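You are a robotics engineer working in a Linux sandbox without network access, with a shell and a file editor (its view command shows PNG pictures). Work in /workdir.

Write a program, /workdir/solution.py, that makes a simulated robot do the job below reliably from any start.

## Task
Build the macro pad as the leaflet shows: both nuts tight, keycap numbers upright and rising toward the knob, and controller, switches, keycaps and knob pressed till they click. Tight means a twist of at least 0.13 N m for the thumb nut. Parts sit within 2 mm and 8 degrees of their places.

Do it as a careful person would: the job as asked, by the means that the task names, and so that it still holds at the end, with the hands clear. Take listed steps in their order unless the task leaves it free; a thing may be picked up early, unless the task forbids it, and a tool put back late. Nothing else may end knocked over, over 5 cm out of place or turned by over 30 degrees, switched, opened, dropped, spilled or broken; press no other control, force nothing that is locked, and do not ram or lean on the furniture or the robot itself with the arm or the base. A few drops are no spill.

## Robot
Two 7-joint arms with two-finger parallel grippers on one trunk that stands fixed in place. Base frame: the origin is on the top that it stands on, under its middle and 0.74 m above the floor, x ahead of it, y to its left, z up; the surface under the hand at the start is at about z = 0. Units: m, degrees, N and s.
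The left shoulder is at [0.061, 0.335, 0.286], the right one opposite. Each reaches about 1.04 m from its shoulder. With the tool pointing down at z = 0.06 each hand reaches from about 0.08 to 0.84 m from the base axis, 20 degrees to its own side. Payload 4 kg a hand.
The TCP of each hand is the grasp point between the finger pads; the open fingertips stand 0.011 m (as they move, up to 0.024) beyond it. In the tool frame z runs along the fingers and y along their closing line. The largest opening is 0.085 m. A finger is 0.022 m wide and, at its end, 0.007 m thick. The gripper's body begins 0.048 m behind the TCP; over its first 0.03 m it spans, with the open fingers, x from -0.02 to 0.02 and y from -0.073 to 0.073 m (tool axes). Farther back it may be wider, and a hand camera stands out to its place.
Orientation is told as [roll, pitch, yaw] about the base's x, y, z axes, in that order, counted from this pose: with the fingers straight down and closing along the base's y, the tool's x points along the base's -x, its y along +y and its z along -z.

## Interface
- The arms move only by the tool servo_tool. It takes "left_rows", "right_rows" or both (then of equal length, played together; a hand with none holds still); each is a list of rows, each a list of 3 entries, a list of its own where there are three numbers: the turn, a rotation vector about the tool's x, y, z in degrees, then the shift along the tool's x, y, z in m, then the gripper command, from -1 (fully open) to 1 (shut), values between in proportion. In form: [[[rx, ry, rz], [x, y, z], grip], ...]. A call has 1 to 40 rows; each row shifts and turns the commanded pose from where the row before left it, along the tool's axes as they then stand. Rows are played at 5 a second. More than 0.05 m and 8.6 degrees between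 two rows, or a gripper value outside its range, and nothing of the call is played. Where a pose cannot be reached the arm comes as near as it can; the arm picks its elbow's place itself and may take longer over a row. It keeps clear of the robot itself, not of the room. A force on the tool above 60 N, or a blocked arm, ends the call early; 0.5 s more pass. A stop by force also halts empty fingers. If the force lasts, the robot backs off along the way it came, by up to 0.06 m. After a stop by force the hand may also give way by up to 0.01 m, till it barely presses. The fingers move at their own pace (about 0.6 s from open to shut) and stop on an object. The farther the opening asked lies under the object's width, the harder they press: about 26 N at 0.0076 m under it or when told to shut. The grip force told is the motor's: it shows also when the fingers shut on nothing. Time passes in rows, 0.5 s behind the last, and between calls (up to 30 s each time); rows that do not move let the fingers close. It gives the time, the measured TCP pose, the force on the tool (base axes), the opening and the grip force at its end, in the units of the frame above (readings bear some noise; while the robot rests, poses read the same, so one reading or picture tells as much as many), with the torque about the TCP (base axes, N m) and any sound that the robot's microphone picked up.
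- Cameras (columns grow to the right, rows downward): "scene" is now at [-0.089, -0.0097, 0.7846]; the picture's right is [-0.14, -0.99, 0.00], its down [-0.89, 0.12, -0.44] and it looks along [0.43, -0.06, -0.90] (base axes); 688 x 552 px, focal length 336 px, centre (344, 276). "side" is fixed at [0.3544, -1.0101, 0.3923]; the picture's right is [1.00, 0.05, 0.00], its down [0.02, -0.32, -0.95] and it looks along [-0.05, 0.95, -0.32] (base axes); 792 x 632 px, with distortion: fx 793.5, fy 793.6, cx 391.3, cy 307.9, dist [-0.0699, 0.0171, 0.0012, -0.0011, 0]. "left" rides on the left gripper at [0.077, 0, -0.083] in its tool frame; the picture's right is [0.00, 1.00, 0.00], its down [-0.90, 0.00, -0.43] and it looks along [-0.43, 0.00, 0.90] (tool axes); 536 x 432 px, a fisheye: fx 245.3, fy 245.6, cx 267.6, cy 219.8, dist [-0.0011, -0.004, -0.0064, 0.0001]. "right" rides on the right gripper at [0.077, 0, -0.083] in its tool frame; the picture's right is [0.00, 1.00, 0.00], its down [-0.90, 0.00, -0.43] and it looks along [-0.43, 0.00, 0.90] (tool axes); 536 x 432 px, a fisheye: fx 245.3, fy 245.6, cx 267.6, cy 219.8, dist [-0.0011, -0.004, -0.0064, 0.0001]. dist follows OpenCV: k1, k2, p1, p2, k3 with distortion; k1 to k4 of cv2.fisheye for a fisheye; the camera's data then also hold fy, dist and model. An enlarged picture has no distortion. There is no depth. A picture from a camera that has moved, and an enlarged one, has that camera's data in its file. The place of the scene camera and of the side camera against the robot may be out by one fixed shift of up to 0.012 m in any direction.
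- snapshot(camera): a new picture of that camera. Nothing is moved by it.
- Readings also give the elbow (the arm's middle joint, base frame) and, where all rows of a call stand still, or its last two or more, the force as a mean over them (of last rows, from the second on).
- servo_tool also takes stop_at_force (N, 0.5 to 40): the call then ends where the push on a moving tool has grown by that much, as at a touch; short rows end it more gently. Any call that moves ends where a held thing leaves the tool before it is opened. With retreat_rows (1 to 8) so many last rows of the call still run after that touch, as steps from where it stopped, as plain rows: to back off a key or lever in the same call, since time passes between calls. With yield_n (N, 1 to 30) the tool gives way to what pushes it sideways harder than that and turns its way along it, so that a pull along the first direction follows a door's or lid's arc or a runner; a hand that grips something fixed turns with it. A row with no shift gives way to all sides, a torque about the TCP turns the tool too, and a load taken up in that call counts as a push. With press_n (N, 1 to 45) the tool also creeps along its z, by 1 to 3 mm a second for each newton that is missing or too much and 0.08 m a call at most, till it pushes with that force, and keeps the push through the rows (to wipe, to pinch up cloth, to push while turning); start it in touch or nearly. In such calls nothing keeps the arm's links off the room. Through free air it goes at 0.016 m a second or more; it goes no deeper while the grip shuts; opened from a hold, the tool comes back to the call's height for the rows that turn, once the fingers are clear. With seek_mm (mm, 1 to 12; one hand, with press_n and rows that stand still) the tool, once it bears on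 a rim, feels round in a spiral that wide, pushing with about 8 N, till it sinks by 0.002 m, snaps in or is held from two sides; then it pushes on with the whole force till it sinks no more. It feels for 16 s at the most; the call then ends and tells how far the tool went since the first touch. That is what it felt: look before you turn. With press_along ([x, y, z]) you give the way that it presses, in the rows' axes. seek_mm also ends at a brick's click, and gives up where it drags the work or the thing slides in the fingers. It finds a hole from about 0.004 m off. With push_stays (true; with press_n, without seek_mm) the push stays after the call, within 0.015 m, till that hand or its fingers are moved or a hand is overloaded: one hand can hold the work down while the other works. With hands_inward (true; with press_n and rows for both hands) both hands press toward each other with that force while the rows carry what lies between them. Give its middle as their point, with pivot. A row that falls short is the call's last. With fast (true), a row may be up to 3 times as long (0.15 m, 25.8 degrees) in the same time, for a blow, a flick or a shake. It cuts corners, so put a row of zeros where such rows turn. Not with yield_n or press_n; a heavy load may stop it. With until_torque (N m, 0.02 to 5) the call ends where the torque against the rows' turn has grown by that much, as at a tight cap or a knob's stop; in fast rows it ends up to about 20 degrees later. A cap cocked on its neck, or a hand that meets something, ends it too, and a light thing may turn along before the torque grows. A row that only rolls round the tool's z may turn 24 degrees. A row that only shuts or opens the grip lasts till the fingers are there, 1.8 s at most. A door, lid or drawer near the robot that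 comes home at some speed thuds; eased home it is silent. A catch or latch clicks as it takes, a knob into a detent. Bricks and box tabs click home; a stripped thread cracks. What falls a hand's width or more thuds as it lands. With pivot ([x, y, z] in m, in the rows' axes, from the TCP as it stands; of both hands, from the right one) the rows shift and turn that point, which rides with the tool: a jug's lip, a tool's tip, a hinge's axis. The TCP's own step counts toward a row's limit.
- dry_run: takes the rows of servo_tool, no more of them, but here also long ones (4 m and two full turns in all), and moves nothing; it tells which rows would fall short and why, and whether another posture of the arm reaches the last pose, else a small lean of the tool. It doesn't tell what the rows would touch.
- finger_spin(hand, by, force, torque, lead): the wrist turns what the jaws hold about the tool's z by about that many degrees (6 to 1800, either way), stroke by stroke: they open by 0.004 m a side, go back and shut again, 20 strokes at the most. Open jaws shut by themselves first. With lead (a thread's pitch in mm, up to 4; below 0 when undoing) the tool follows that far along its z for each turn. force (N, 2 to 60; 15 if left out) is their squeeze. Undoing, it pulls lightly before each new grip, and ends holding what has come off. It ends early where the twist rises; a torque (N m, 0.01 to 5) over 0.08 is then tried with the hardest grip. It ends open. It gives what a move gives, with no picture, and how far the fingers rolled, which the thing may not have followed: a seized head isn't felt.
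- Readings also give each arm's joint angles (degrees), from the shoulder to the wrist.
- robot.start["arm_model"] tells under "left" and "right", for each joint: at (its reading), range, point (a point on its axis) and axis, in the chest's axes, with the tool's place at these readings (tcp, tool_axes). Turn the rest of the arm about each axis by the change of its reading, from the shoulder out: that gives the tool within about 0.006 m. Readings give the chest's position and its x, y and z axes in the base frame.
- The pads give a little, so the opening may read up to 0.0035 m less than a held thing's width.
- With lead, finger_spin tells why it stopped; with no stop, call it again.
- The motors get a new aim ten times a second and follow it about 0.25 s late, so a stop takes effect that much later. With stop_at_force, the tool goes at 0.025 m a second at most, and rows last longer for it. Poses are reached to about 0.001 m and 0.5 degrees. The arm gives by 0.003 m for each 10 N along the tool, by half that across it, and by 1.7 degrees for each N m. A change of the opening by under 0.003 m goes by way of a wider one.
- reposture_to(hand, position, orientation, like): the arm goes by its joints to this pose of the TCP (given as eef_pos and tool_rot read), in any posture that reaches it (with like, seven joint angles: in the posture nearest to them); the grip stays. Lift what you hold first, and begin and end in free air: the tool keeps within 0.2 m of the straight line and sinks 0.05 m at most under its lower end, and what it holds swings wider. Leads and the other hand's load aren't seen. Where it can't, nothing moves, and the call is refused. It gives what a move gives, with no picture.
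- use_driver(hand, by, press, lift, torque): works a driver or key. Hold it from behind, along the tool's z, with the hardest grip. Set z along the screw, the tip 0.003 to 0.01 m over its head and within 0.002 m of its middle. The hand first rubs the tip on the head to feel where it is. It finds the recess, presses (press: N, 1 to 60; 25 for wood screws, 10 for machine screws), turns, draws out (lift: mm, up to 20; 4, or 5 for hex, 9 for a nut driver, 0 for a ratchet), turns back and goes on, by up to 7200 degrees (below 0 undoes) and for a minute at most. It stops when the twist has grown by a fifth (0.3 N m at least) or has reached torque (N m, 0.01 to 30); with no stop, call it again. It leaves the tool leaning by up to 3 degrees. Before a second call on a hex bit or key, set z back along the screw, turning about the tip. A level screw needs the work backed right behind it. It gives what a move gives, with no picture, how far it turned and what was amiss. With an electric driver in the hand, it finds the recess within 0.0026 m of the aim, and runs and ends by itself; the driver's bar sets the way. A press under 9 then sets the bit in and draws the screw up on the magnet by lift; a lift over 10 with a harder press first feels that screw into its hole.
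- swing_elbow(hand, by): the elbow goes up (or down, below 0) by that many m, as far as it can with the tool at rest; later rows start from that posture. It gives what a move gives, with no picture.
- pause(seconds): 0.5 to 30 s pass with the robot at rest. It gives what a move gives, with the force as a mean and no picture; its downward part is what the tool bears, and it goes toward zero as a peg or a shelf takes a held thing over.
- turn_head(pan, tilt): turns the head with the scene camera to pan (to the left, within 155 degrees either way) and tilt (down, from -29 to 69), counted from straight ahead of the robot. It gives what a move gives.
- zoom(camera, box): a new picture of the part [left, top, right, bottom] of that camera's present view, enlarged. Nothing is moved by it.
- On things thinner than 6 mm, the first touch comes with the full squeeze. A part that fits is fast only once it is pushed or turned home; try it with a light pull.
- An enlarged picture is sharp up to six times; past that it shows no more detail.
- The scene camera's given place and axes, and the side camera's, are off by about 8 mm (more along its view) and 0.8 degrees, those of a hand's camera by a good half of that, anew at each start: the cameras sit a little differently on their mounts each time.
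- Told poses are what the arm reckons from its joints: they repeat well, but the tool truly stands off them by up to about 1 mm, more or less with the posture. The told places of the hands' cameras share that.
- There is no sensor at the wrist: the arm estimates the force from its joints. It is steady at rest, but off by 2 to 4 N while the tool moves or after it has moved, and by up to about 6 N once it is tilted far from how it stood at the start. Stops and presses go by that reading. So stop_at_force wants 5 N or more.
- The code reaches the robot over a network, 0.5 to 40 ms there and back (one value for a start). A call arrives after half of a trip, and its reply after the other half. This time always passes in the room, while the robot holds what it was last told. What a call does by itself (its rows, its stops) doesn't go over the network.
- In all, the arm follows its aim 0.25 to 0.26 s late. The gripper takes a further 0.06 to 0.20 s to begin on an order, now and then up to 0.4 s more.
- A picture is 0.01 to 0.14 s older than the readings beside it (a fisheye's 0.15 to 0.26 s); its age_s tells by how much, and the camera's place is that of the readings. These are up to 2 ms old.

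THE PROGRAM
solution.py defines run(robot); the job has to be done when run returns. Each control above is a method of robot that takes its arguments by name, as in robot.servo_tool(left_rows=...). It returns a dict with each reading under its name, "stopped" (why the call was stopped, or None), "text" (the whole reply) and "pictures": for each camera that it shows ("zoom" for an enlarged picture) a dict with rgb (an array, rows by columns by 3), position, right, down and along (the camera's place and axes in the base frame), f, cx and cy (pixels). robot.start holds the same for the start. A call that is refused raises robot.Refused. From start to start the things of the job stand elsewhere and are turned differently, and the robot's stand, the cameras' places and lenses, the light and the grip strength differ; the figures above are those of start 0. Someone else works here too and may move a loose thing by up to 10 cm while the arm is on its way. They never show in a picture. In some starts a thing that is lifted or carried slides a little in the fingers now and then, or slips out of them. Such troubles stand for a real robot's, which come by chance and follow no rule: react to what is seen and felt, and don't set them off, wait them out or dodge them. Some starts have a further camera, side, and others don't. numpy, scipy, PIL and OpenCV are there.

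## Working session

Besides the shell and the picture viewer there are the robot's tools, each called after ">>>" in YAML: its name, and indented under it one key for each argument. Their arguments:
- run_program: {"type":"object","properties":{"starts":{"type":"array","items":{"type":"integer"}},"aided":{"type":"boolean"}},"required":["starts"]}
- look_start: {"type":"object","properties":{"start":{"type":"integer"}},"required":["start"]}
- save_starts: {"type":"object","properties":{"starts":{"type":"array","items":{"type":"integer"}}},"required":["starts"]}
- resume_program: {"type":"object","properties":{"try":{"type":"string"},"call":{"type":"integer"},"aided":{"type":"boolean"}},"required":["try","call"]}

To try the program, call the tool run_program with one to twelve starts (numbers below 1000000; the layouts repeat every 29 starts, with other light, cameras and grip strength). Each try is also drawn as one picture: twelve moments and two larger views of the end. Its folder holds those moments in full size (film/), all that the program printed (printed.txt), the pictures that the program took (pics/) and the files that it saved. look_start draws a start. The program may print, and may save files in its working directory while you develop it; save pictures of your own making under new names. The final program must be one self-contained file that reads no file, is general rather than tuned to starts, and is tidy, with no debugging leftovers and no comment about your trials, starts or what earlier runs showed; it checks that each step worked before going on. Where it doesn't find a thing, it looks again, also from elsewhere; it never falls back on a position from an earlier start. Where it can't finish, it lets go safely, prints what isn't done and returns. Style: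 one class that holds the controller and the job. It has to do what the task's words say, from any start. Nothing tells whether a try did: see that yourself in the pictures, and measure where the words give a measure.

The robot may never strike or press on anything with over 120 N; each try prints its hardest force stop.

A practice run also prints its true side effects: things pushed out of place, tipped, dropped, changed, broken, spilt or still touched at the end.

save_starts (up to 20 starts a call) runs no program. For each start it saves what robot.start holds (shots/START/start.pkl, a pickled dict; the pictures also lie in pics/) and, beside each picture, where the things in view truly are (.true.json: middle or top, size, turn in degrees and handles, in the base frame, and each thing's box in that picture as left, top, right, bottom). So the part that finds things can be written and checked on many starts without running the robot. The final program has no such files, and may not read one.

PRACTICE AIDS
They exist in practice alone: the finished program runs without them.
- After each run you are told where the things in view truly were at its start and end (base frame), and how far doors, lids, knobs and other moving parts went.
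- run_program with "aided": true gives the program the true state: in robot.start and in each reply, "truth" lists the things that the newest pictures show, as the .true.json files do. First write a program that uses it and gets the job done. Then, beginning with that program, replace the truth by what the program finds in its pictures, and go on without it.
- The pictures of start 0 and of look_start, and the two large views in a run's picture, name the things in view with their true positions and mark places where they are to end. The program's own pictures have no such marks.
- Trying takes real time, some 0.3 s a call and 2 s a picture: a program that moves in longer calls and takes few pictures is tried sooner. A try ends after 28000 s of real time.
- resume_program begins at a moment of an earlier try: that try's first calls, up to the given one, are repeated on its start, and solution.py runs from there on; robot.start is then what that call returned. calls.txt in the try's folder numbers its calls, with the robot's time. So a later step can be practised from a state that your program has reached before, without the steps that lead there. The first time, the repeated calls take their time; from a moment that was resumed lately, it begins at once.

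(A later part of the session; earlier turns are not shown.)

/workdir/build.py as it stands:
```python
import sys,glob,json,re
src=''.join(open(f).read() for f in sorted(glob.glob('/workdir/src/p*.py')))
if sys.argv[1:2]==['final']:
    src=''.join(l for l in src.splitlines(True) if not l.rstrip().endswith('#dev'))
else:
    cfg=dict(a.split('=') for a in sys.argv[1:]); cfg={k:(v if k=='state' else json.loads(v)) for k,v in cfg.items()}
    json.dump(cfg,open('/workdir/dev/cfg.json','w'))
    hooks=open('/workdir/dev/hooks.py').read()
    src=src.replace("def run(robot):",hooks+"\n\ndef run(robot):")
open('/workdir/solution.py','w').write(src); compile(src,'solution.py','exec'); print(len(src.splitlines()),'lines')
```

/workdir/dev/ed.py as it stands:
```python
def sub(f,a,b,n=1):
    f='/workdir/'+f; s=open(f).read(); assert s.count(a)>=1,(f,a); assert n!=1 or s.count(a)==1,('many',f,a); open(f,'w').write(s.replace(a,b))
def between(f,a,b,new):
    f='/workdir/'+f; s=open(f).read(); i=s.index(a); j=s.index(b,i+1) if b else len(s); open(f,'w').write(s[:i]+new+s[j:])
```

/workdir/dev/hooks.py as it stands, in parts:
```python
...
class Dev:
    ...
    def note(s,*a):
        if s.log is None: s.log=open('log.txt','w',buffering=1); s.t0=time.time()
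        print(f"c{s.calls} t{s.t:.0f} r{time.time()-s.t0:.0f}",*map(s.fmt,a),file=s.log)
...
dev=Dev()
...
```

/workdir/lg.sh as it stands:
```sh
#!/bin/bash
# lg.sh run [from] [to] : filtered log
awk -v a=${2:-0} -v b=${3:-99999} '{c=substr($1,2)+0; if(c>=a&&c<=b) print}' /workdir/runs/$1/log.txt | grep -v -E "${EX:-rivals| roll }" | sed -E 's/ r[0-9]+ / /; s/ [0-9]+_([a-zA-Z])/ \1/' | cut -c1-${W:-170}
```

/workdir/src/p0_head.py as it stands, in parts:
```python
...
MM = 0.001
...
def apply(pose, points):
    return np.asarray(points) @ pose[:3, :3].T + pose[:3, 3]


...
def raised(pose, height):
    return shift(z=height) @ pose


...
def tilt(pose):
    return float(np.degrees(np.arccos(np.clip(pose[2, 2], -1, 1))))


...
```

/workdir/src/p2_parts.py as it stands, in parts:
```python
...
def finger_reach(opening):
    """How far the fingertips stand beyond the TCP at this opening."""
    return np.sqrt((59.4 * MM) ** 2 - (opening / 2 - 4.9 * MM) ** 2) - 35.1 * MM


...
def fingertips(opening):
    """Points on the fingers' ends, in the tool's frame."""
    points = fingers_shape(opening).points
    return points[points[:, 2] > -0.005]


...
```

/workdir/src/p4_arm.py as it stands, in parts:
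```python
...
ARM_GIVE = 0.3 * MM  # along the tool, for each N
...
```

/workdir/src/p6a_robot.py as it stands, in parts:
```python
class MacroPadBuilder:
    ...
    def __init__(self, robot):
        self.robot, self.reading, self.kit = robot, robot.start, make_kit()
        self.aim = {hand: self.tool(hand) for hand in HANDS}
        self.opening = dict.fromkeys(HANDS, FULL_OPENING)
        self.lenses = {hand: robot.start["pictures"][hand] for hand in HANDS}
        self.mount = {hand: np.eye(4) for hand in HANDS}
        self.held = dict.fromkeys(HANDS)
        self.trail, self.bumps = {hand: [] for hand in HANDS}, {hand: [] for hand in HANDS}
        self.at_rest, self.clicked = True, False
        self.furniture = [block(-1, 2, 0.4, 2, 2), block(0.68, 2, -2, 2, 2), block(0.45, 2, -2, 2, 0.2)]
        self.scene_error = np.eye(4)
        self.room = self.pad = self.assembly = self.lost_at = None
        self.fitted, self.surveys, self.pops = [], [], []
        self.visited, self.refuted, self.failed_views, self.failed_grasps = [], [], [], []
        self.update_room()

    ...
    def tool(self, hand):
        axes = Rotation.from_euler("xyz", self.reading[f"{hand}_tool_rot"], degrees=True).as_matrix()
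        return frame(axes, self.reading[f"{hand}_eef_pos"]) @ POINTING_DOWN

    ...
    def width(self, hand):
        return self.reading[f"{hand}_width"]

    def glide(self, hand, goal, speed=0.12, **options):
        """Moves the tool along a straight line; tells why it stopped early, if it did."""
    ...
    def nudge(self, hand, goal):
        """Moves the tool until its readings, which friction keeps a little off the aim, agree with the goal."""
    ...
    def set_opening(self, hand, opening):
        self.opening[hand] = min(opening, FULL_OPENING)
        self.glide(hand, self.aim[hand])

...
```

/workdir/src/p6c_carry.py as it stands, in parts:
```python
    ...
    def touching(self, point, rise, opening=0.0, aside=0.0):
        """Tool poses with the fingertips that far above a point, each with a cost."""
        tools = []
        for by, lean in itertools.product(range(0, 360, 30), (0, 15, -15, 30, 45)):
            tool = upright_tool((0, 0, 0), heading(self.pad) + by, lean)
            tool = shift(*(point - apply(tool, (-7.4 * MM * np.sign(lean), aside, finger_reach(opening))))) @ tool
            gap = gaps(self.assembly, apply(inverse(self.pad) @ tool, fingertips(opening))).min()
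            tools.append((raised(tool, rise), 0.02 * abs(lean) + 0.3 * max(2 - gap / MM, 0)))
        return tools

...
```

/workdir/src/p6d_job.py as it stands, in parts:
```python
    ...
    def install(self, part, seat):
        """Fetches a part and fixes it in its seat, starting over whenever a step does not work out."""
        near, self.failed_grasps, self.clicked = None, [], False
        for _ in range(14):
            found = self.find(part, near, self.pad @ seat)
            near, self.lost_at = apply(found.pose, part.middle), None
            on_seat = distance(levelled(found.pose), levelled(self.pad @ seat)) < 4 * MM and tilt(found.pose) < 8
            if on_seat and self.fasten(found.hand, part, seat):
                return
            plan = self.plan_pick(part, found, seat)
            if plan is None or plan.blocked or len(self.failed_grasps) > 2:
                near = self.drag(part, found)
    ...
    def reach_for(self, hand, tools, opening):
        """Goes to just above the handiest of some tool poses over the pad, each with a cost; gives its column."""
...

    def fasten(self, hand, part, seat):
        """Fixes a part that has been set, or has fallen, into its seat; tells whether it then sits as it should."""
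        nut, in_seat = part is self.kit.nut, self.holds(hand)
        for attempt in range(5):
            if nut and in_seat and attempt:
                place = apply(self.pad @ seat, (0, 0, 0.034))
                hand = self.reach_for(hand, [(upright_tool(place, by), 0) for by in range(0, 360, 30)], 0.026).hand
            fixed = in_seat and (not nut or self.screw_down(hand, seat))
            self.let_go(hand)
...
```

```bash
cd /workdir; grep -E "EXP|STOP" runs/040_start58/log.txt | sed -E 's/ r[0-9]+ / /; s/ t[0-9]+ / /' | cut -c1-120 | head -60; git -C /workdir status --short 2>/dev/null | head -3; grep -n "aside" src/*.py
```

```text
c816 EXP 0 [0.36 -0.60] 180 -0.053 18.700 0.000 0.000  
c821 EXP 1 [0.36 -0.60] 180 0.411 21.100 8.000 5.600  
c829 EXP 2 [0.36 -0.60] 180 -0.453 18.600 0.000 0.000  
c834 EXP 0 [-1.19 -1.26] 180 -0.162 20.400 0.000 0.000  
c842 EXP 1 [-1.19 -1.26] 180 0.102 17.200 8.000 6.800  POP
c850 EXP 2 [-1.19 -1.26] 180 -0.262 17.900 0.000 0.000 snap 
c861 EXP 0 [0.81 1.07] 180 -0.073 21.700 0.000 0.000  
c868 EXP 1 [0.81 1.07] 180 0.291 18.500 8.000 5.600  POP
c879 EXP 2 [0.81 1.07] 180 -3.873 6.700 0.000 0.000 snap POP
c887 EXP 0 [0.28 0.60] 180 -1.582 16.100 0.000 0.000 snap 
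c892 EXP 1 [0.28 0.60] 180 0.282 23.200 8.000 5.200 snap POP
c902 EXP 2 [0.28 0.60] 180 6.318 54.800 4.000 4.000  
c908 STOP servo_tool stopped in row 1 (right hand): the force on the tool passed its limit at 67 N (the readings are fro
c910 EXP 0 [0.11 1.13] 180 7.709 26.800 4.000 4.000  
c917 EXP 1 [0.11 1.13] 180 -0.227 19.100 8.000 8.000  
c925 EXP 2 [0.11 1.13] 180 -0.791 22.200 0.000 0.000  
c933 EXP 0 [0.82 -1.29] 180 -4.398 10.100 0.000 0.000  
c941 EXP 1 [0.82 -1.29] 165 -5.422 7.500 8.000 8.000  
c953 EXP 2 [0.82 -1.29] 180 -6.998 1.800 0.000 0.000  
c961 EXP 0 [0.93 -1.21] 180 -0.353 20.100 0.000 0.000  
c969 EXP 1 [0.93 -1.21] 180 0.211 20.300 8.000 5.600  POP
c979 EXP 2 [0.93 -1.21] 180 0.847 20.900 5.200 5.200  
c987 EXP 0 [0.60 -0.84] 180 11.837 5.800 5.200 5.200  
c992 EXP 1 [0.60 -0.84] 180 1.401 25.600 8.000 7.200  
c999 EXP 2 [0.60 -0.84] 180 -1.163 16.000 0.000 0.000  
c1007 EXP 0 [0.94 0.11] 180 -0.373 19.900 0.000 0.000  
c1015 EXP 1 [0.94 0.11] 180 2.991 30.700 8.000 8.000  POP
c1020 EXP 2 [0.94 0.11] 180 -3.673 8.600 0.000 0.000 snap POP
c1027 EXP 0 [-0.52 -0.20] 180 2.018 26.100 0.000 0.000  
c1035 EXP 1 [-0.52 -0.20] 180 3.982 31.100 6.000 6.400  
c1040 EXP 2 [-0.52 -0.20] 180 0.218 20.100 0.000 0.000  
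c1047 EXP 0 [-1.23 -0.98] 180 -0.490 22.300 0.000 0.000  
c1055 EXP 1 [-1.23 -0.98] 180 0.175 26.100 8.000 5.600  POP
c1063 EXP 2 [-1.23 -0.98] 180 0.110 38.100 5.200 5.600  
c1071 EXP 0 [0.44 0.38] 180 0.602 29.300 5.600 5.200  
c1079 EXP 1 [0.44 0.38] 165 2.478 32.800 8.000 8.400  
c1087 EXP 2 [0.44 0.38] 165 0.107 22.600 0.000 0.000  
c1092 EXP 0 [0.30 -0.30] 180 3.147 24.100 0.000 0.000  
c1100 EXP 1 [0.30 -0.30] 180 5.811 43.700 8.400 8.800  
c1108 EXP 2 [0.30 -0.30] 180 1.247 19.600 0.000 0.000  
c1116 EXP 0 [1.29 1.25] 180 -0.064 21.400 0.000 0.000  
c1121 EXP 1 [1.29 1.25] 180 0.400 18.300 8.000 5.600  POP
c1129 EXP 2 [1.29 1.25] 180 0.936 21.200 5.200 5.200  
c1137 EXP 0 [0.48 0.39] 180 11.827 4.400 5.200 5.200  
c1143 EXP 1 [0.48 0.39] 180 0.191 20.600 8.000 5.600  POP
c1148 EXP 2 [0.48 0.39] 180 0.927 23.100 5.600 5.600  
c1156 EXP 0 [0.49 -0.29] 180 8.518 0.800 5.600 4.000  
c1164 EXP 1 [0.49 -0.29] 180 1.182 23.600 8.000 7.200  
c1170 EXP 2 [0.49 -0.29] 180 -1.982 15.500 0.000 0.000  
c1175 EXP 0 [-0.95 0.58] 180 -3.990 8.700 0.000 0.000  
c1180 EXP 1 [-0.95 0.58] 180 2.774 26.100 8.000 7.600  
c1191 EXP 2 [-0.95 0.58] 180 -0.490 21.600 0.000 0.000  
c1196 EXP 0 [0.07 -0.49] 165 -1.792 17.600 0.000 0.000  
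c1204 STOP servo_tool stopped in row 2 (right hand): the held thing left the tool; the commanded pose is now the measure
c1204 EXP 1 [0.07 -0.49] 180 -0.834 35.600 10.000 14.900  
c1211 EXP 2 [0.07 -0.49] 165 -0.492 22.600 0.000 0.000  
c1219 EXP 0 [-0.04 1.01] 180 3.947 25.700 0.000 0.000  
c1227 EXP 1 [-0.04 1.01] 180 5.511 41.400 8.000 9.200  
c1233 EXP 2 [-0.04 1.01] 180 2.847 27.800 0.000 0.000  
c1241 EXP 0 [1.13 -0.37] 180 -4.663 7.800 0.000 0.000  
src/p4_arm.py:177:    rocked = [shift(y=aside * MM) @ turn("x", by) @ inverse(pivot) @ load.pose
src/p4_arm.py:178:              for aside, by in itertools.product((0, -1.4, 1.4), rocks)]
src/p6c_carry.py:243:    def touching(self, point, rise, opening=0.0, aside=0.0):
src/p6c_carry.py:248:            tool = shift(*(point - apply(tool, (-7.4 * MM * np.sign(lean), aside, finger_reach(opening))))) @ tool
src/p6d_job.py:111:        """Pictures of the held part and its seat together; a long part is held aside to show the studs."""
src/p6d_job.py:117:        aside = max((above @ shift(y=side * 0.05) for side in (-1, 1)),
src/p6d_job.py:119:        self.glide(hand, raised(aside, 0.025))
src/p6d_job.py:120:        self.glide(hand, aside, 0.08)
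src/p6d_job.py:121:        between = (aside[:3, 3] - above[:3, 3]) / 2
src/p6d_job.py:247:        aside = 3.4 * MM * (part is self.kit.switch)  # one finger only, lest the stem wedge between the two
src/p6d_job.py:248:        column = self.reach_for(hand, self.touching(apply(self.pad @ seat, part.top), part.slack[1] + 2 * MM, 0, aside), 0)
```

```bash
cd /workdir; cat > /tmp/e7.py <<'EOF'
exec(open('/workdir/dev/ed.py').read())
f='src/p6c_carry.py'
sub(f,'''    def touching(self, point, rise, opening=0.0, aside=0.0):
        """Tool poses with the fingertips that far above a point, each with a cost."""''','''    def touching(self, point, rise, aside=0.0):
        """Tool poses with the tips of the shut fingers that far above a point, each with a cost."""''')
sub(f,'aside, finger_reach(opening))))) @ tool','aside, finger_reach(0))))) @ tool')
sub(f,'@ tool, fingertips(opening))).min()','@ tool, fingertips(0))).min()')
sub(f,'''            tools.append((raised(tool, rise), 0.02 * abs(lean) + 0.3 * max(2 - gap / MM, 0)))
''','''            repeats = sum(abs(tool[:3, 1] @ failed[:3, 1]) > 0.7 for failed in self.failed_presses)
            tools.append((raised(tool, rise), 0.02 * abs(lean) + 0.3 * max(2 - gap / MM, 0) + 0.7 * repeats))
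''')
f='src/p6d_job.py'
between(f,'''        column = self.reach_for(hand, self.touching(apply(self.pad @ seat, part.top)''','''    def fasten(''','''        above = part.slack[1] + 2 * MM
        column = self.reach_for(hand, self.touching(apply(self.pad @ seat, part.top), above, aside), 0)
        hand = column.hand
        self.nudge(hand, column.bottom)
        for force in ((24, 32) if hard else (24,)) if part.clicks else (8,):
            self.glide(hand, raised(column.bottom, -above - force * ARM_GIVE), 0.015, stop_at_force=force + 8)
            dev.note("press", force, (self.tool(hand)[2, 3] - column.bottom[2, 3] + above) / MM, self.reading[f"{hand}_wrist_force"], self.width(hand) / MM, tilt(column.bottom))  #dev
            if self.clicked:
                break
        if self.width(hand) > 1.5 * MM:
            self.set_opening(hand, 0.012)
        self.glide(hand, column.near, 0.08)
        self.failed_presses += [column.bottom] * (part.clicks and not self.clicked)
        return hand

''')
sub(f,'''        near, self.failed_grasps, self.clicked = None, [], False
''','''        near, self.clicked = None, False
        self.refuted, self.failed_grasps, self.failed_presses = [], [], []
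''')
sub('src/p6a_robot.py','self.visited, self.refuted, self.failed_views, self.failed_grasps = [], [], [], []','self.visited, self.refuted, self.failed_views, self.failed_grasps, self.failed_presses = [], [], [], [], []')
EOF
python3 /tmp/e7.py; python3 build.py; export EX="rivals| roll | via |seating| pad |held"; ./lg.sh 039_start71 493 560; echo; ./lg.sh 039_start72 755 850; echo;  ./lg.sh 039_start9 102 135
```

```text
2086 lines
c493 t691 pad 0.835 [-0.01 0.04 0.09] [245.1 64.9 -1.0] yaw 86.4 tilt 0.1
c493 t691 seated 0.585 [-0.1 -0.0 0.9] yaw -0.5 tilt 1.8
c493 t691 off [-0.08 -0.04 0.95] 1.803 0.477
c493 t691 ===== 6 switch
c498 t701 switch 0.781 0.654 0.732 [182.4 176.2 8.3] yaw 29.0 tilt 30.5
c498 t701 grasp right seat (119 31) 2 0.780 0.327 0.756 0.017 [58 36 -0 114 -64 30 118]
c502 t710 close 0.104 [187.7 180.7 10.3] yaw 31.4 tilt 30.7
c509 t720 switch 0.715 0.708 0.791 [152.3 257.6 8.1] yaw -156.1 tilt 31.1
c509 t720 grasp right seat (-246 11) 4 0.101 2.754 3.975 0.004 [77 44 -0 84 -9 44 43]
c509 t720 refused [71 38 -1 88 1 54 78] [77 44 -0 84 -9 44 43]
c510 t724 refused [74 41 -1 86 -4 49 60] [77 44 -0 84 -9 44 43]
c511 t726 refused [74 43 -2 85 -5 46 50] [77 44 -0 84 -9 44 43]
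c511 t726 refused [74 43 -2 85 -5 46 50] [77 44 -0 84 -9 44 43]
c511 t726 refused [74 43 -2 85 -5 46 50] [77 44 -0 84 -9 44 43]
c511 t726 no path [74 43 -2 85 -5 46 50] [77 44 -0 84 -9 44 43]
c515 t728 switch 0.742 0.656 0.708 [151.9 258.5 8.9] yaw -156.1 tilt 31.9
c515 t728 grasp right move (-246 30) 4 0.697 1.767 4.894 0.033 [69 39 -0 104 -57 25 96]
c520 t739 close 0.791 [151.9 258.9 8.7] yaw -156.1 tilt 31.6
c522 t744 down None [-0.21 0.07 0.17] (0.800 0.600 -0.500)
c523 t745 shut 0.016 26.800 (1.600 0.900 -0.700)
c539 t763 switch 0.677 0.704 0.738 [312.5 3.4 8.6] yaw -121.3 tilt 31.6
c539 t763 grasp right seat (-31 32) 2 0.780 0.304 1.291 0.017 [79 39 -0 106 38 53 -138]
c543 t783 close 0.722 [313.7 5.0 9.2] yaw -121.4 tilt 31.2
c546 t787 down None [-0.82 -0.41 -0.03] (-0.100 1.900 -1.700)
c547 t788 shut 0.014 26.700 (-2.000 1.400 0.500)
c560 t809 pad 0.784 [-0.27 -0.77 1.22] [244.9 64.1 0.2] yaw 86.3 tilt 0.2

c755 t1086 pad 0.683 [0.27 -0.03 -0.14] [276.1 92.0 -0.3] yaw -101.2 tilt 0.1
c755 t1086 seated 0.756 [0.1 0.1 1.0] yaw 0.3 tilt 3.4
c755 t1086 off [0.08 0.07 0.99] 3.429 0.277
c755 t1086 ===== 12 keycap F2
c759 t1094 keycapF2 0.819 0.294 0.356 [159.1 -296.8 1.2] yaw 36.4 tilt 3.8
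c759 t1094 legend 0.599 [159.1 -296.8 1.2] yaw -53.7 tilt 3.8
c759 t1094 grasp left seat (-54 -14) 0 0.569 1.237 2.348 0.005 [78 72 0 22 -6 98 -24]
c761 t1099 TEXT servo_tool (left hand out of reach, approached as far as the arm can: row 1 (row 1: the arm would meet the robot's body; short by 0.007 m and 0.0 degrees)
c763 t1100 close 0.743 [158.7 -296.1 -0.1] yaw -53.2 tilt 4.2
c765 t1102 TEXT servo_tool (left hand out of reach, approached as far as the arm can: row 1 (row 1: the arm would meet the robot's body; short by 0.017 m and 0.0 degrees)
c766 t1103 TEXT servo_tool (left hand out of reach, approached as far as the arm can: row 1 (row 1: the arm would meet the robot's body; short by 0.019 m and 0.0 degrees)
c767 t1104 TEXT servo_tool (left hand out of reach, approached as far as the arm can: row 1 (row 1: the arm would meet the robot's body; short by 0.019 m and 0.0 degrees)
c768 t1106 down None [3.47 -4.70 25.16] (-1.600 0.100 0.500)
c769 t1107 shut 0.000 32.100 (-1.300 0.200 0.500)
c777 t1114 keycapF2 0.820 0.295 0.368 [159.1 -296.7 1.5] yaw 36.3 tilt 3.9
c777 t1114 legend 0.594 [159.1 -296.7 1.5] yaw -53.7 tilt 3.9
c777 t1114 grasp left seat (126 14) 0 0.569 1.633 3.611 0.003 [78 72 0 22 -6 99 156]
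c780 t1129 TEXT servo_tool (left hand out of reach, approached as far as the arm can: row 1 (row 1: the arm would meet the robot's body; short by 0.006 m and 0.0 degrees)
c782 t1130 close 0.786 [158.5 -297.0 0.6] yaw -53.5 tilt 0.6
c784 t1133 TEXT servo_tool (left hand out of reach, approached as far as the arm can: row 1 (row 1: the arm would meet the robot's body; short by 0.017 m and 0.0 degrees)
c785 t1134 TEXT servo_tool (left hand out of reach, approached as far as the arm can: row 1 (row 1: the arm would meet the robot's body; short by 0.019 m and 0.0 degrees)
c786 t1134 TEXT servo_tool (left hand out of reach, approached as far as the arm can: row 1 (row 1: the arm would meet the robot's body; short by 0.019 m and 0.0 degrees)
c787 t1136 down None [4.17 -5.44 25.80] (-0.900 -0.500 1.000)
c788 t1137 shut 0.000 31.900 (-1.000 -0.500 0.700)
c796 t1144 keycapF2 0.806 0.307 0.393 [159.1 -296.8 1.3] yaw 36.5 tilt 0.8
c796 t1144 legend 0.575 [159.1 -296.8 1.3] yaw -53.4 tilt 0.8
c796 t1144 grasp left move (-143 30) 4 0.500 1.078 4.157 0.026 [65 51 0 77 -38 52 103]
c800 t1151 close 0.808 [158.9 -296.8 -0.3] yaw -53.5 tilt 0.6
c802 t1155 down None [0.58 -0.22 0.04] (-0.900 0.300 0.000)
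c803 t1156 shut 0.018 39.400 (-1.300 0.000 0.300)
c819 t1173 keycapF2 0.819 0.376 0.459 [332.8 16.6 2.7] yaw 29.8 tilt 1.2
c819 t1173 legend 0.587 [332.8 16.6 2.7] yaw -60.2 tilt 1.2
c819 t1173 grasp left seat (-60 0) 2 0.660 0.358 0.704 0.025 [49 31 0 110 -0 38 11]
c823 t1184 close 0.705 [333.1 16.9 0.6] yaw -60.1 tilt 3.1
c826 t1188 down None [-0.06 0.55 -0.18] (-0.300 -0.400 0.700)
c827 t1189 shut 0.017 39.600 (-0.300 -0.200 1.500)
c838 t1199 pad 0.623 [-0.14 -0.12 0.08] [276.0 91.8 -0.2] yaw -101.1 tilt 0.1
c842 t1203 set in None [0.28 0.34 1.49] (-1.400 -0.100 1.100)
c844 t1204 off [-0.07 0.59 1.34] 1.408 0.239

c102 t116 pad 0.740 [0.26 0.23 -0.11] [292.8 123.9 -0.4] yaw -93.9 tilt 0.1
c102 t116 seated 0.926 [0.3 -0.0 -0.1] yaw -0.1 tilt 0.0
c102 t116 off [0.30 -0.00 -0.09] 0.018 0.062
c102 t116 ===== 2 nut
c106 t122 nut 0.803 0.500 0.713 [155.0 -261.7 0.5] yaw 20.8 tilt 0.2
c106 t122 grasp left seat (145 0) 0 0.743 0.072 1.257 0.004 [81 51 0 68 -0 61 135]
c107 t125 refused [78 40 -1 81 0 65 114] [81 51 0 68 -0 61 135]
c108 t126 refused [80 45 -0 74 -0 64 125] [81 51 0 68 -0 61 135]
c108 t126 refused [80 45 -0 74 -0 64 125] [81 51 0 68 -0 61 135]
c108 t126 refused [80 45 -0 74 -0 64 125] [81 51 0 68 -0 61 135]
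c108 t126 no path [80 45 -0 74 -0 64 125] [81 51 0 68 -0 61 135]
c113 t130 nut 0.793 0.533 0.739 [154.9 -261.6 0.4] yaw 20.9 tilt 0.2
c113 t130 grasp left seat (122 0) 0 0.743 0.000 1.286 0.003 [81 51 0 69 0 61 157]
c113 t130 refused [78 49 2 64 -2 66 104] [81 51 0 69 0 61 157]
c114 t133 refused [79 50 0 66 -0 64 130] [81 51 0 69 0 61 157]
c115 t135 refused [79 50 -1 68 1 62 143] [81 51 0 69 0 61 157]
c115 t135 refused [79 50 -1 68 1 62 143] [81 51 0 69 0 61 157]
c115 t135 refused [79 50 -1 68 1 62 143] [81 51 0 69 0 61 157]
c115 t135 no path [79 50 -1 68 1 62 143] [81 51 0 69 0 61 157]
c120 t140 nut 0.794 0.533 0.729 [154.9 -261.6 0.6] yaw 20.8 tilt 0.3
c120 t140 grasp left seat (-260 0) 0 0.743 0.008 1.456 0.004 [64 55 -37 69 33 66 159]
c125 t147 close 0.840 [153.7 -261.9 -0.2] yaw 20.9 tilt 0.3
c127 t151 down None [-0.26 0.12 -0.15] (0.400 -0.900 -0.300)
c128 t152 shut 0.018 43.800 (0.000 -0.800 0.400)
```

```bash
cd /workdir; ls; wc -l src/*; cat build.py; cat dev/cfg.json
```

```text
__pycache__
build.py
dev
devlib.py
dump.py
lg.sh
mont.py
pics
runs
shots
solution.py
src
start0
summ.py
    88 src/p0_head.py
    86 src/p1_shapes.py
   170 src/p2_parts.py
   131 src/p3a_vision.py
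   251 src/p3b_find.py
   211 src/p4_arm.py
   247 src/p6a_robot.py
   201 src/p6b_look.py
   269 src/p6c_carry.py
   351 src/p6d_job.py
  2005 total
import sys,glob,json,re
src=''.join(open(f).read() for f in sorted(glob.glob('/workdir/src/p*.py')))
if sys.argv[1:2]==['final']:
    src=''.join(l for l in src.splitlines(True) if not l.rstrip().endswith('#dev'))
else:
    cfg=dict(a.split('=') for a in sys.argv[1:]); cfg={k:(v if k=='state' else json.loads(v)) for k,v in cfg.items()}
    json.dump(cfg,open('/workdir/dev/cfg.json','w'))
    hooks=open('/workdir/dev/hooks.py').read()
    src=src.replace("def run(robot):",hooks+"\n\ndef run(robot):")
open('/workdir/solution.py','w').write(src); compile(src,'solution.py','exec'); print(len(src.splitlines()),'lines')
{}
```

```bash
cd /workdir; cat src/p6a_robot.py
```

```text
class MacroPadBuilder:
    """Controls the robot and does the job."""

    def __init__(self, robot):
        self.robot, self.reading, self.kit = robot, robot.start, make_kit()
        self.aim = {hand: self.tool(hand) for hand in HANDS}
        self.opening = dict.fromkeys(HANDS, FULL_OPENING)
        self.lenses = {hand: robot.start["pictures"][hand] for hand in HANDS}
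        self.mount = {hand: np.eye(4) for hand in HANDS}
        self.held = dict.fromkeys(HANDS)
        self.trail, self.bumps = {hand: [] for hand in HANDS}, {hand: [] for hand in HANDS}
        self.at_rest, self.clicked = True, False
        self.furniture = [block(-1, 2, 0.4, 2, 2), block(0.68, 2, -2, 2, 2), block(0.45, 2, -2, 2, 0.2)]
        self.scene_error = np.eye(4)
        self.room = self.pad = self.assembly = self.lost_at = None
        self.fitted, self.surveys, self.pops = [], [], []
        self.visited, self.refuted, self.failed_views, self.failed_grasps, self.failed_presses = [], [], [], [], []
        self.update_room()

    # ------------------------------------------------------------ readings and plain moves

    def call(self, control, **arguments):
        reply = getattr(self.robot, control)(**arguments)
        reply = dev.drop(self, control, arguments, reply)  #dev
        dev.called(self, control, arguments, reply)  #dev
        if "left_eef_pos" in reply:
            self.reading = reply
        for hand in HANDS:
            if self.held[hand] and ("left the tool" in (reply["stopped"] or "") or self.width(hand) < MM):
                self.held[hand], self.lost_at = None, self.tool(hand)[:3, 3]
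        sounds = "".join(line for line in reply["text"].splitlines() if line.startswith("heard:"))
        self.clicked = (self.clicked or "snap" in sounds or "click" in sounds) and "pop" not in sounds
        if "pop" in sounds:
            self.pops.append(min((self.tool(hand)[:3, 3] for hand in HANDS), key=lambda place: place[2]))
        return reply

    def tool(self, hand):
        axes = Rotation.from_euler("xyz", self.reading[f"{hand}_tool_rot"], degrees=True).as_matrix()
        return frame(axes, self.reading[f"{hand}_eef_pos"]) @ POINTING_DOWN

    def joints(self, hand):
        return np.array(self.reading[f"{hand}_joint angles"])

    def width(self, hand):
        return self.reading[f"{hand}_width"]

    def glide(self, hand, goal, speed=0.12, **options):
        """Moves the tool along a straight line; tells why it stopped early, if it did."""
        start, grip = self.aim[hand], 1 - 2 * self.opening[hand] / FULL_OPENING
        step = difference(goal, start)
        count = int(np.clip(np.ceil(max(np.linalg.norm(step[:3]) * 5 / speed, angle(goal, start) / 7)), 1, 40))
        rows = []
        for i in range(count):
            back = moved(start, step * i / count)[:3, :3].T / count
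            rows.append([np.degrees(back @ step[3:]).tolist(), (back @ step[:3]).tolist(), float(grip)])
        stopped = self.call("servo_tool", **{f"{hand}_rows": rows}, **options)["stopped"]
        self.aim[hand], self.at_rest = self.tool(hand) if stopped else goal, False
        return stopped

    def nudge(self, hand, goal):
        """Moves the tool until its readings, which friction keeps a little off the aim, agree with the goal."""
        self.glide(hand, goal, 0.05)
        for _ in range(3):
            error = difference(goal, self.tool(hand))
            if np.linalg.norm(error[:2]) < 0.45 * MM and abs(error[2]) < MM and np.linalg.norm(error[3:]) < 0.007:
                break
            self.glide(hand, moved(goal, 0.7 * error))
            self.aim[hand] = goal

    def roll(self, hand, degrees, advance=0.0):
        """Turns the tool about its own axis, clockwise as it looks, and moves it that far along the axis."""
        count, grip = int(abs(degrees) / 17) + 1, 1 - 2 * self.opening[hand] / FULL_OPENING
        rows = [[[0, 0, float(degrees / count)], [0, 0, float(advance / count)], float(grip)]] * count
        stopped = self.call("servo_tool", **{f"{hand}_rows": rows})["stopped"]
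        self.aim[hand] = self.tool(hand) if stopped else self.aim[hand] @ turn("z", degrees) @ shift(z=advance)
        self.at_rest = False
        return stopped

    def set_opening(self, hand, opening):
        self.opening[hand] = min(opening, FULL_OPENING)
        self.glide(hand, self.aim[hand])

    def swing(self, hand, joints, goal=None):
        """Moves the arm by its joints to a posture, by halves where the robot refuses; tells whether it got there."""
        goal, start = skeleton(hand, joints)[2] if goal is None else goal, self.joints(hand)
        turned = Rotation.from_matrix((goal @ POINTING_DOWN)[:3, :3]).as_euler("xyz", degrees=True)
        try:
            stopped = self.call("reposture_to", hand=hand, position=goal[:3, 3].tolist(), orientation=turned.tolist(),
                                like=joints.tolist())["stopped"]
        except self.robot.Refused:
            dev.note("refused", np.round(start), np.round(joints))  #dev
            return (np.abs(joints - start).max() > 16 and self.swing(hand, (start + joints) / 2)
                    and self.swing(hand, joints, goal))
        self.aim[hand], self.at_rest = self.tool(hand) if stopped else goal, False
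        self.trail[hand].append(start)
        if stopped and "left the tool" not in stopped:
            self.bumps[hand].append(self.joints(hand))
        return not stopped

    # ------------------------------------------------------------ keeping clear of things

    def update_room(self):
        self.room = edge_model(robot_solids() + placed(self.furniture, self.scene_error), 1000)

    def clearance(self, hand, joints, tool, opening, load=None):
        """The least gap between the arm, with what it holds, and the room, the other arm or where it met something."""
        balls = hand_balls(opening)
        behind = balls[:, 2] < -0.04
        balls[:, :3] = apply(tool, balls[:, :3])
        body = balls[behind]
        least = np.min(body[:, 2] - body[:, 3]) - 0.012
        for bump in self.bumps[hand]:
            least = min(least, distance(tool, skeleton(hand, bump)[2]) - 0.05)
        if self.pad is not None:
            least = min(least, np.min(gaps(PAD_BULK, apply(inverse(self.pad), body[:, :3])) - body[:, 3]))
        balls = np.vstack([balls, arm_balls(hand, joints)[3:]])
        if load is not None:
            corners = apply(tool @ load.pose, load.part.model.corners[:8])
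            balls = np.vstack([balls, np.c_[corners, np.zeros(8)]])
        other = PARKED_BALLS[other_hand(hand)]
        apart = np.linalg.norm(balls[:, None, :3] - other[:, :3], axis=2) - other[:, 3]
        return min(least, np.min(np.minimum(gaps(self.room, balls[:, :3]), apart.min(1)) - balls[:, 3]))

    def unseen(self, tool, point):
        """Whether the robot's body or the room stands between the hand's camera and a point."""
        return gaps(self.room, np.linspace(apply(tool, CAMERA[:3, 3]), point, 12)[:9]).min() < 0.014

    def column(self, hand, bottom, opening, rise, load=None):
        """A way down to a tool pose: from travelling height along the tool, and the last `rise` straight down."""
        near = raised(bottom, rise)
        top = near @ shift(z=max(TRAVEL_HEIGHT - near[2, 3], 0) / near[2, 2])
        best, blind = None, 2.0 * (rise > 0 and self.unseen(near, apply(bottom, (0, 0, 0.02))))
        for swivel in (0, 15, -15, 30, -30, 50):
            poses = (bottom, near, top) if rise else (top,)
            ways = [posture(hand, pose, swivel) for pose in poses]
            if any(way is None for way in ways) or np.ptp(ways, axis=0).max() > 40:
                continue
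            gap = min(self.clearance(hand, way, pose, opening, load) for way, pose in zip(ways, poses))
            strain = np.max(np.maximum(JOINT_LOW + 10 - ways, ways - (JOINT_HIGH - 10)), initial=0) / 10
            strain = 0.4 * strain + 0.02 * max(22 - abs(ways[0][5]), 0)
            cost = blind + strain + 0.006 * abs(swivel) + 40 * max(0.02 - gap, 0)
            if gap > 0.002 and (best is None or cost < best.cost):
                best = Record(hand=hand, bottom=bottom, near=near, top=top, joints=ways[-1], cost=cost, gap=gap)
            if best is not None and best.cost < blind + 0.1:
                break
        return best

    def room_for(self, hand, joints):
        """The arm's clearance in a posture, and the height of its fingertips or of what they hold."""
        tool, load = skeleton(hand, joints)[2], self.held[hand]
        ends = [(0, 0, 0.024)] if load is None else apply(load.pose, load.part.model.corners[:8])
        return np.array([self.clearance(hand, joints, tool, self.width(hand), load), apply(tool, ends)[:, 2].min()])

    def path_is_clear(self, hand, start, end, growth):
        """Whether the straight way between two postures is roomy; near its ends it may be as tight as these."""
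        steps, gain = int(np.abs(end - start).max() / 5) + 3, growth * np.abs(end - start)[:4].max()
        first, last = self.room_for(hand, start) - 0.003, self.room_for(hand, end) - 0.003
        for share in sorted(np.linspace(0, 1, steps)[1:-1], key=lambda share: abs(share - 0.5)):
            needed = np.min([(0.015, 0.053), first + gain * share, last + gain * (1 - share)], 0)
            if (self.room_for(hand, start + (end - start) * share) < needed).any():
                return False
        return True

    def free_postures(self, hand, start, end, attempt):
        """Postures well clear of everything: some near the way between two others, some with the arm drawn in.

        What the hand holds is carried low, unless no way was found like that.
        """
        chance = np.random.default_rng(attempt)
        for i in range(120):
            via = start + (end - start) * np.clip(chance.uniform(-0.2, 1.2), 0, 1)
            via += chance.normal(0, [15, 12, 6, 15, 8, 12, 30]) * (0.3 + i / 100) + [0, -8, 0, 0, 0, 4, 0]
            if i % 2:
                via[1:5] = chance.uniform(-10, 45), via[2] * chance.uniform(), chance.uniform(55, 125), via[4] / 2
                via[5] = chance.normal(175, 12) - via[1] - via[3]
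            for _ in range(3 if self.holds(hand) and not attempt else 0):
                drop = np.clip(self.room_for(hand, via)[1] - 0.066, -0.06, 0.06)
                via = follow(hand, via, np.r_[-drop * UP, 0, 0, 0])
            via = np.clip(via, JOINT_LOW, JOINT_HIGH)
            if (self.room_for(hand, via) > (0.022, 0.06)).all():
                yield via

    def route(self, hand, end, attempt):
        """The postures at which to stop on a short way to another; None if no way is found."""
        start, growth = self.joints(hand), 0.00015 * (2 - attempt)
        if self.path_is_clear(hand, start, end, growth):
            return []
        postures = np.array([start, end, *self.free_postures(hand, start, end, attempt), *self.trail[hand][-12:]])
        steps = np.abs(postures[:, None] - postures)
        lengths, clear = steps.max(2) + 0.2 * steps.sum(2) + 25, set()
        lengths += 1500 * self.holds(hand) * np.array([max(skeleton(hand, via)[2][2, 3] - 0.11, 0) for via in postures])
        lengths[0, 1] = np.inf
        for _ in range(500):
            before, path = dijkstra(lengths, indices=0, return_predecessors=True)[1], [1]
            if before[1] < 0:
                break
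            while path[0]:
                path.insert(0, before[path[0]])
            for leg in zip(path, path[1:]):
                if leg not in clear and not self.path_is_clear(hand, *postures[list(leg)], growth):
                    lengths[leg] = np.inf
                    break
                clear.add(leg)
            else:
                return postures[path[1:-1]]
        return None

    def travel(self, hand, goal, joints):
        """Takes the arm through free air to a posture, by a detour where the direct way is not clear."""
        if np.abs(joints - self.joints(hand)).max() < 8 and distance(goal, self.aim[hand]) < 0.06:
            return self.glide(hand, goal) is None
        for attempt in range(3):
            route = self.route(hand, joints, attempt)
            dev.note("via", *np.round(route)) if route is not None and len(route) else None  #dev
            if route is not None and all(self.swing(hand, via) for via in route) and self.swing(hand, joints, goal):
                return True
        dev.note("no path", np.round(self.joints(hand)), np.round(joints))  #dev
        return False

    def is_parked(self, hand):
        return np.abs(self.joints(hand) - PARKED)[:6].max() < 12

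    def park(self, hand):
        for _ in range(3):
            if self.is_parked(hand) or self.travel(hand, skeleton(hand, PARKED)[2], PARKED):
                return
            self.glide(hand, self.aim[hand] @ shift(z=-0.05))
        raise RuntimeError(f"the {hand} arm finds no way to its parking place")

    def enter(self, column):
        """Goes to the top of a column, with the other arm out of the way."""
        self.park(other_hand(column.hand))
        return self.travel(column.hand, column.top, column.joints)

    def leave(self, hand, rise=0.025):
        """Goes straight up, and on along the tool to travelling height."""
        near = raised(self.aim[hand], rise)
        top = near @ shift(z=max(TRAVEL_HEIGHT - near[2, 3], 0) / near[2, 2])
        if tilt(near) < 175:
            self.glide(hand, near, 0.08)
        self.glide(hand, top)

    def effort(self, column):
        """What it costs to get to a column and work there."""
        return column.cost + 0.002 * np.abs(column.joints - self.joints(column.hand)).max()
```

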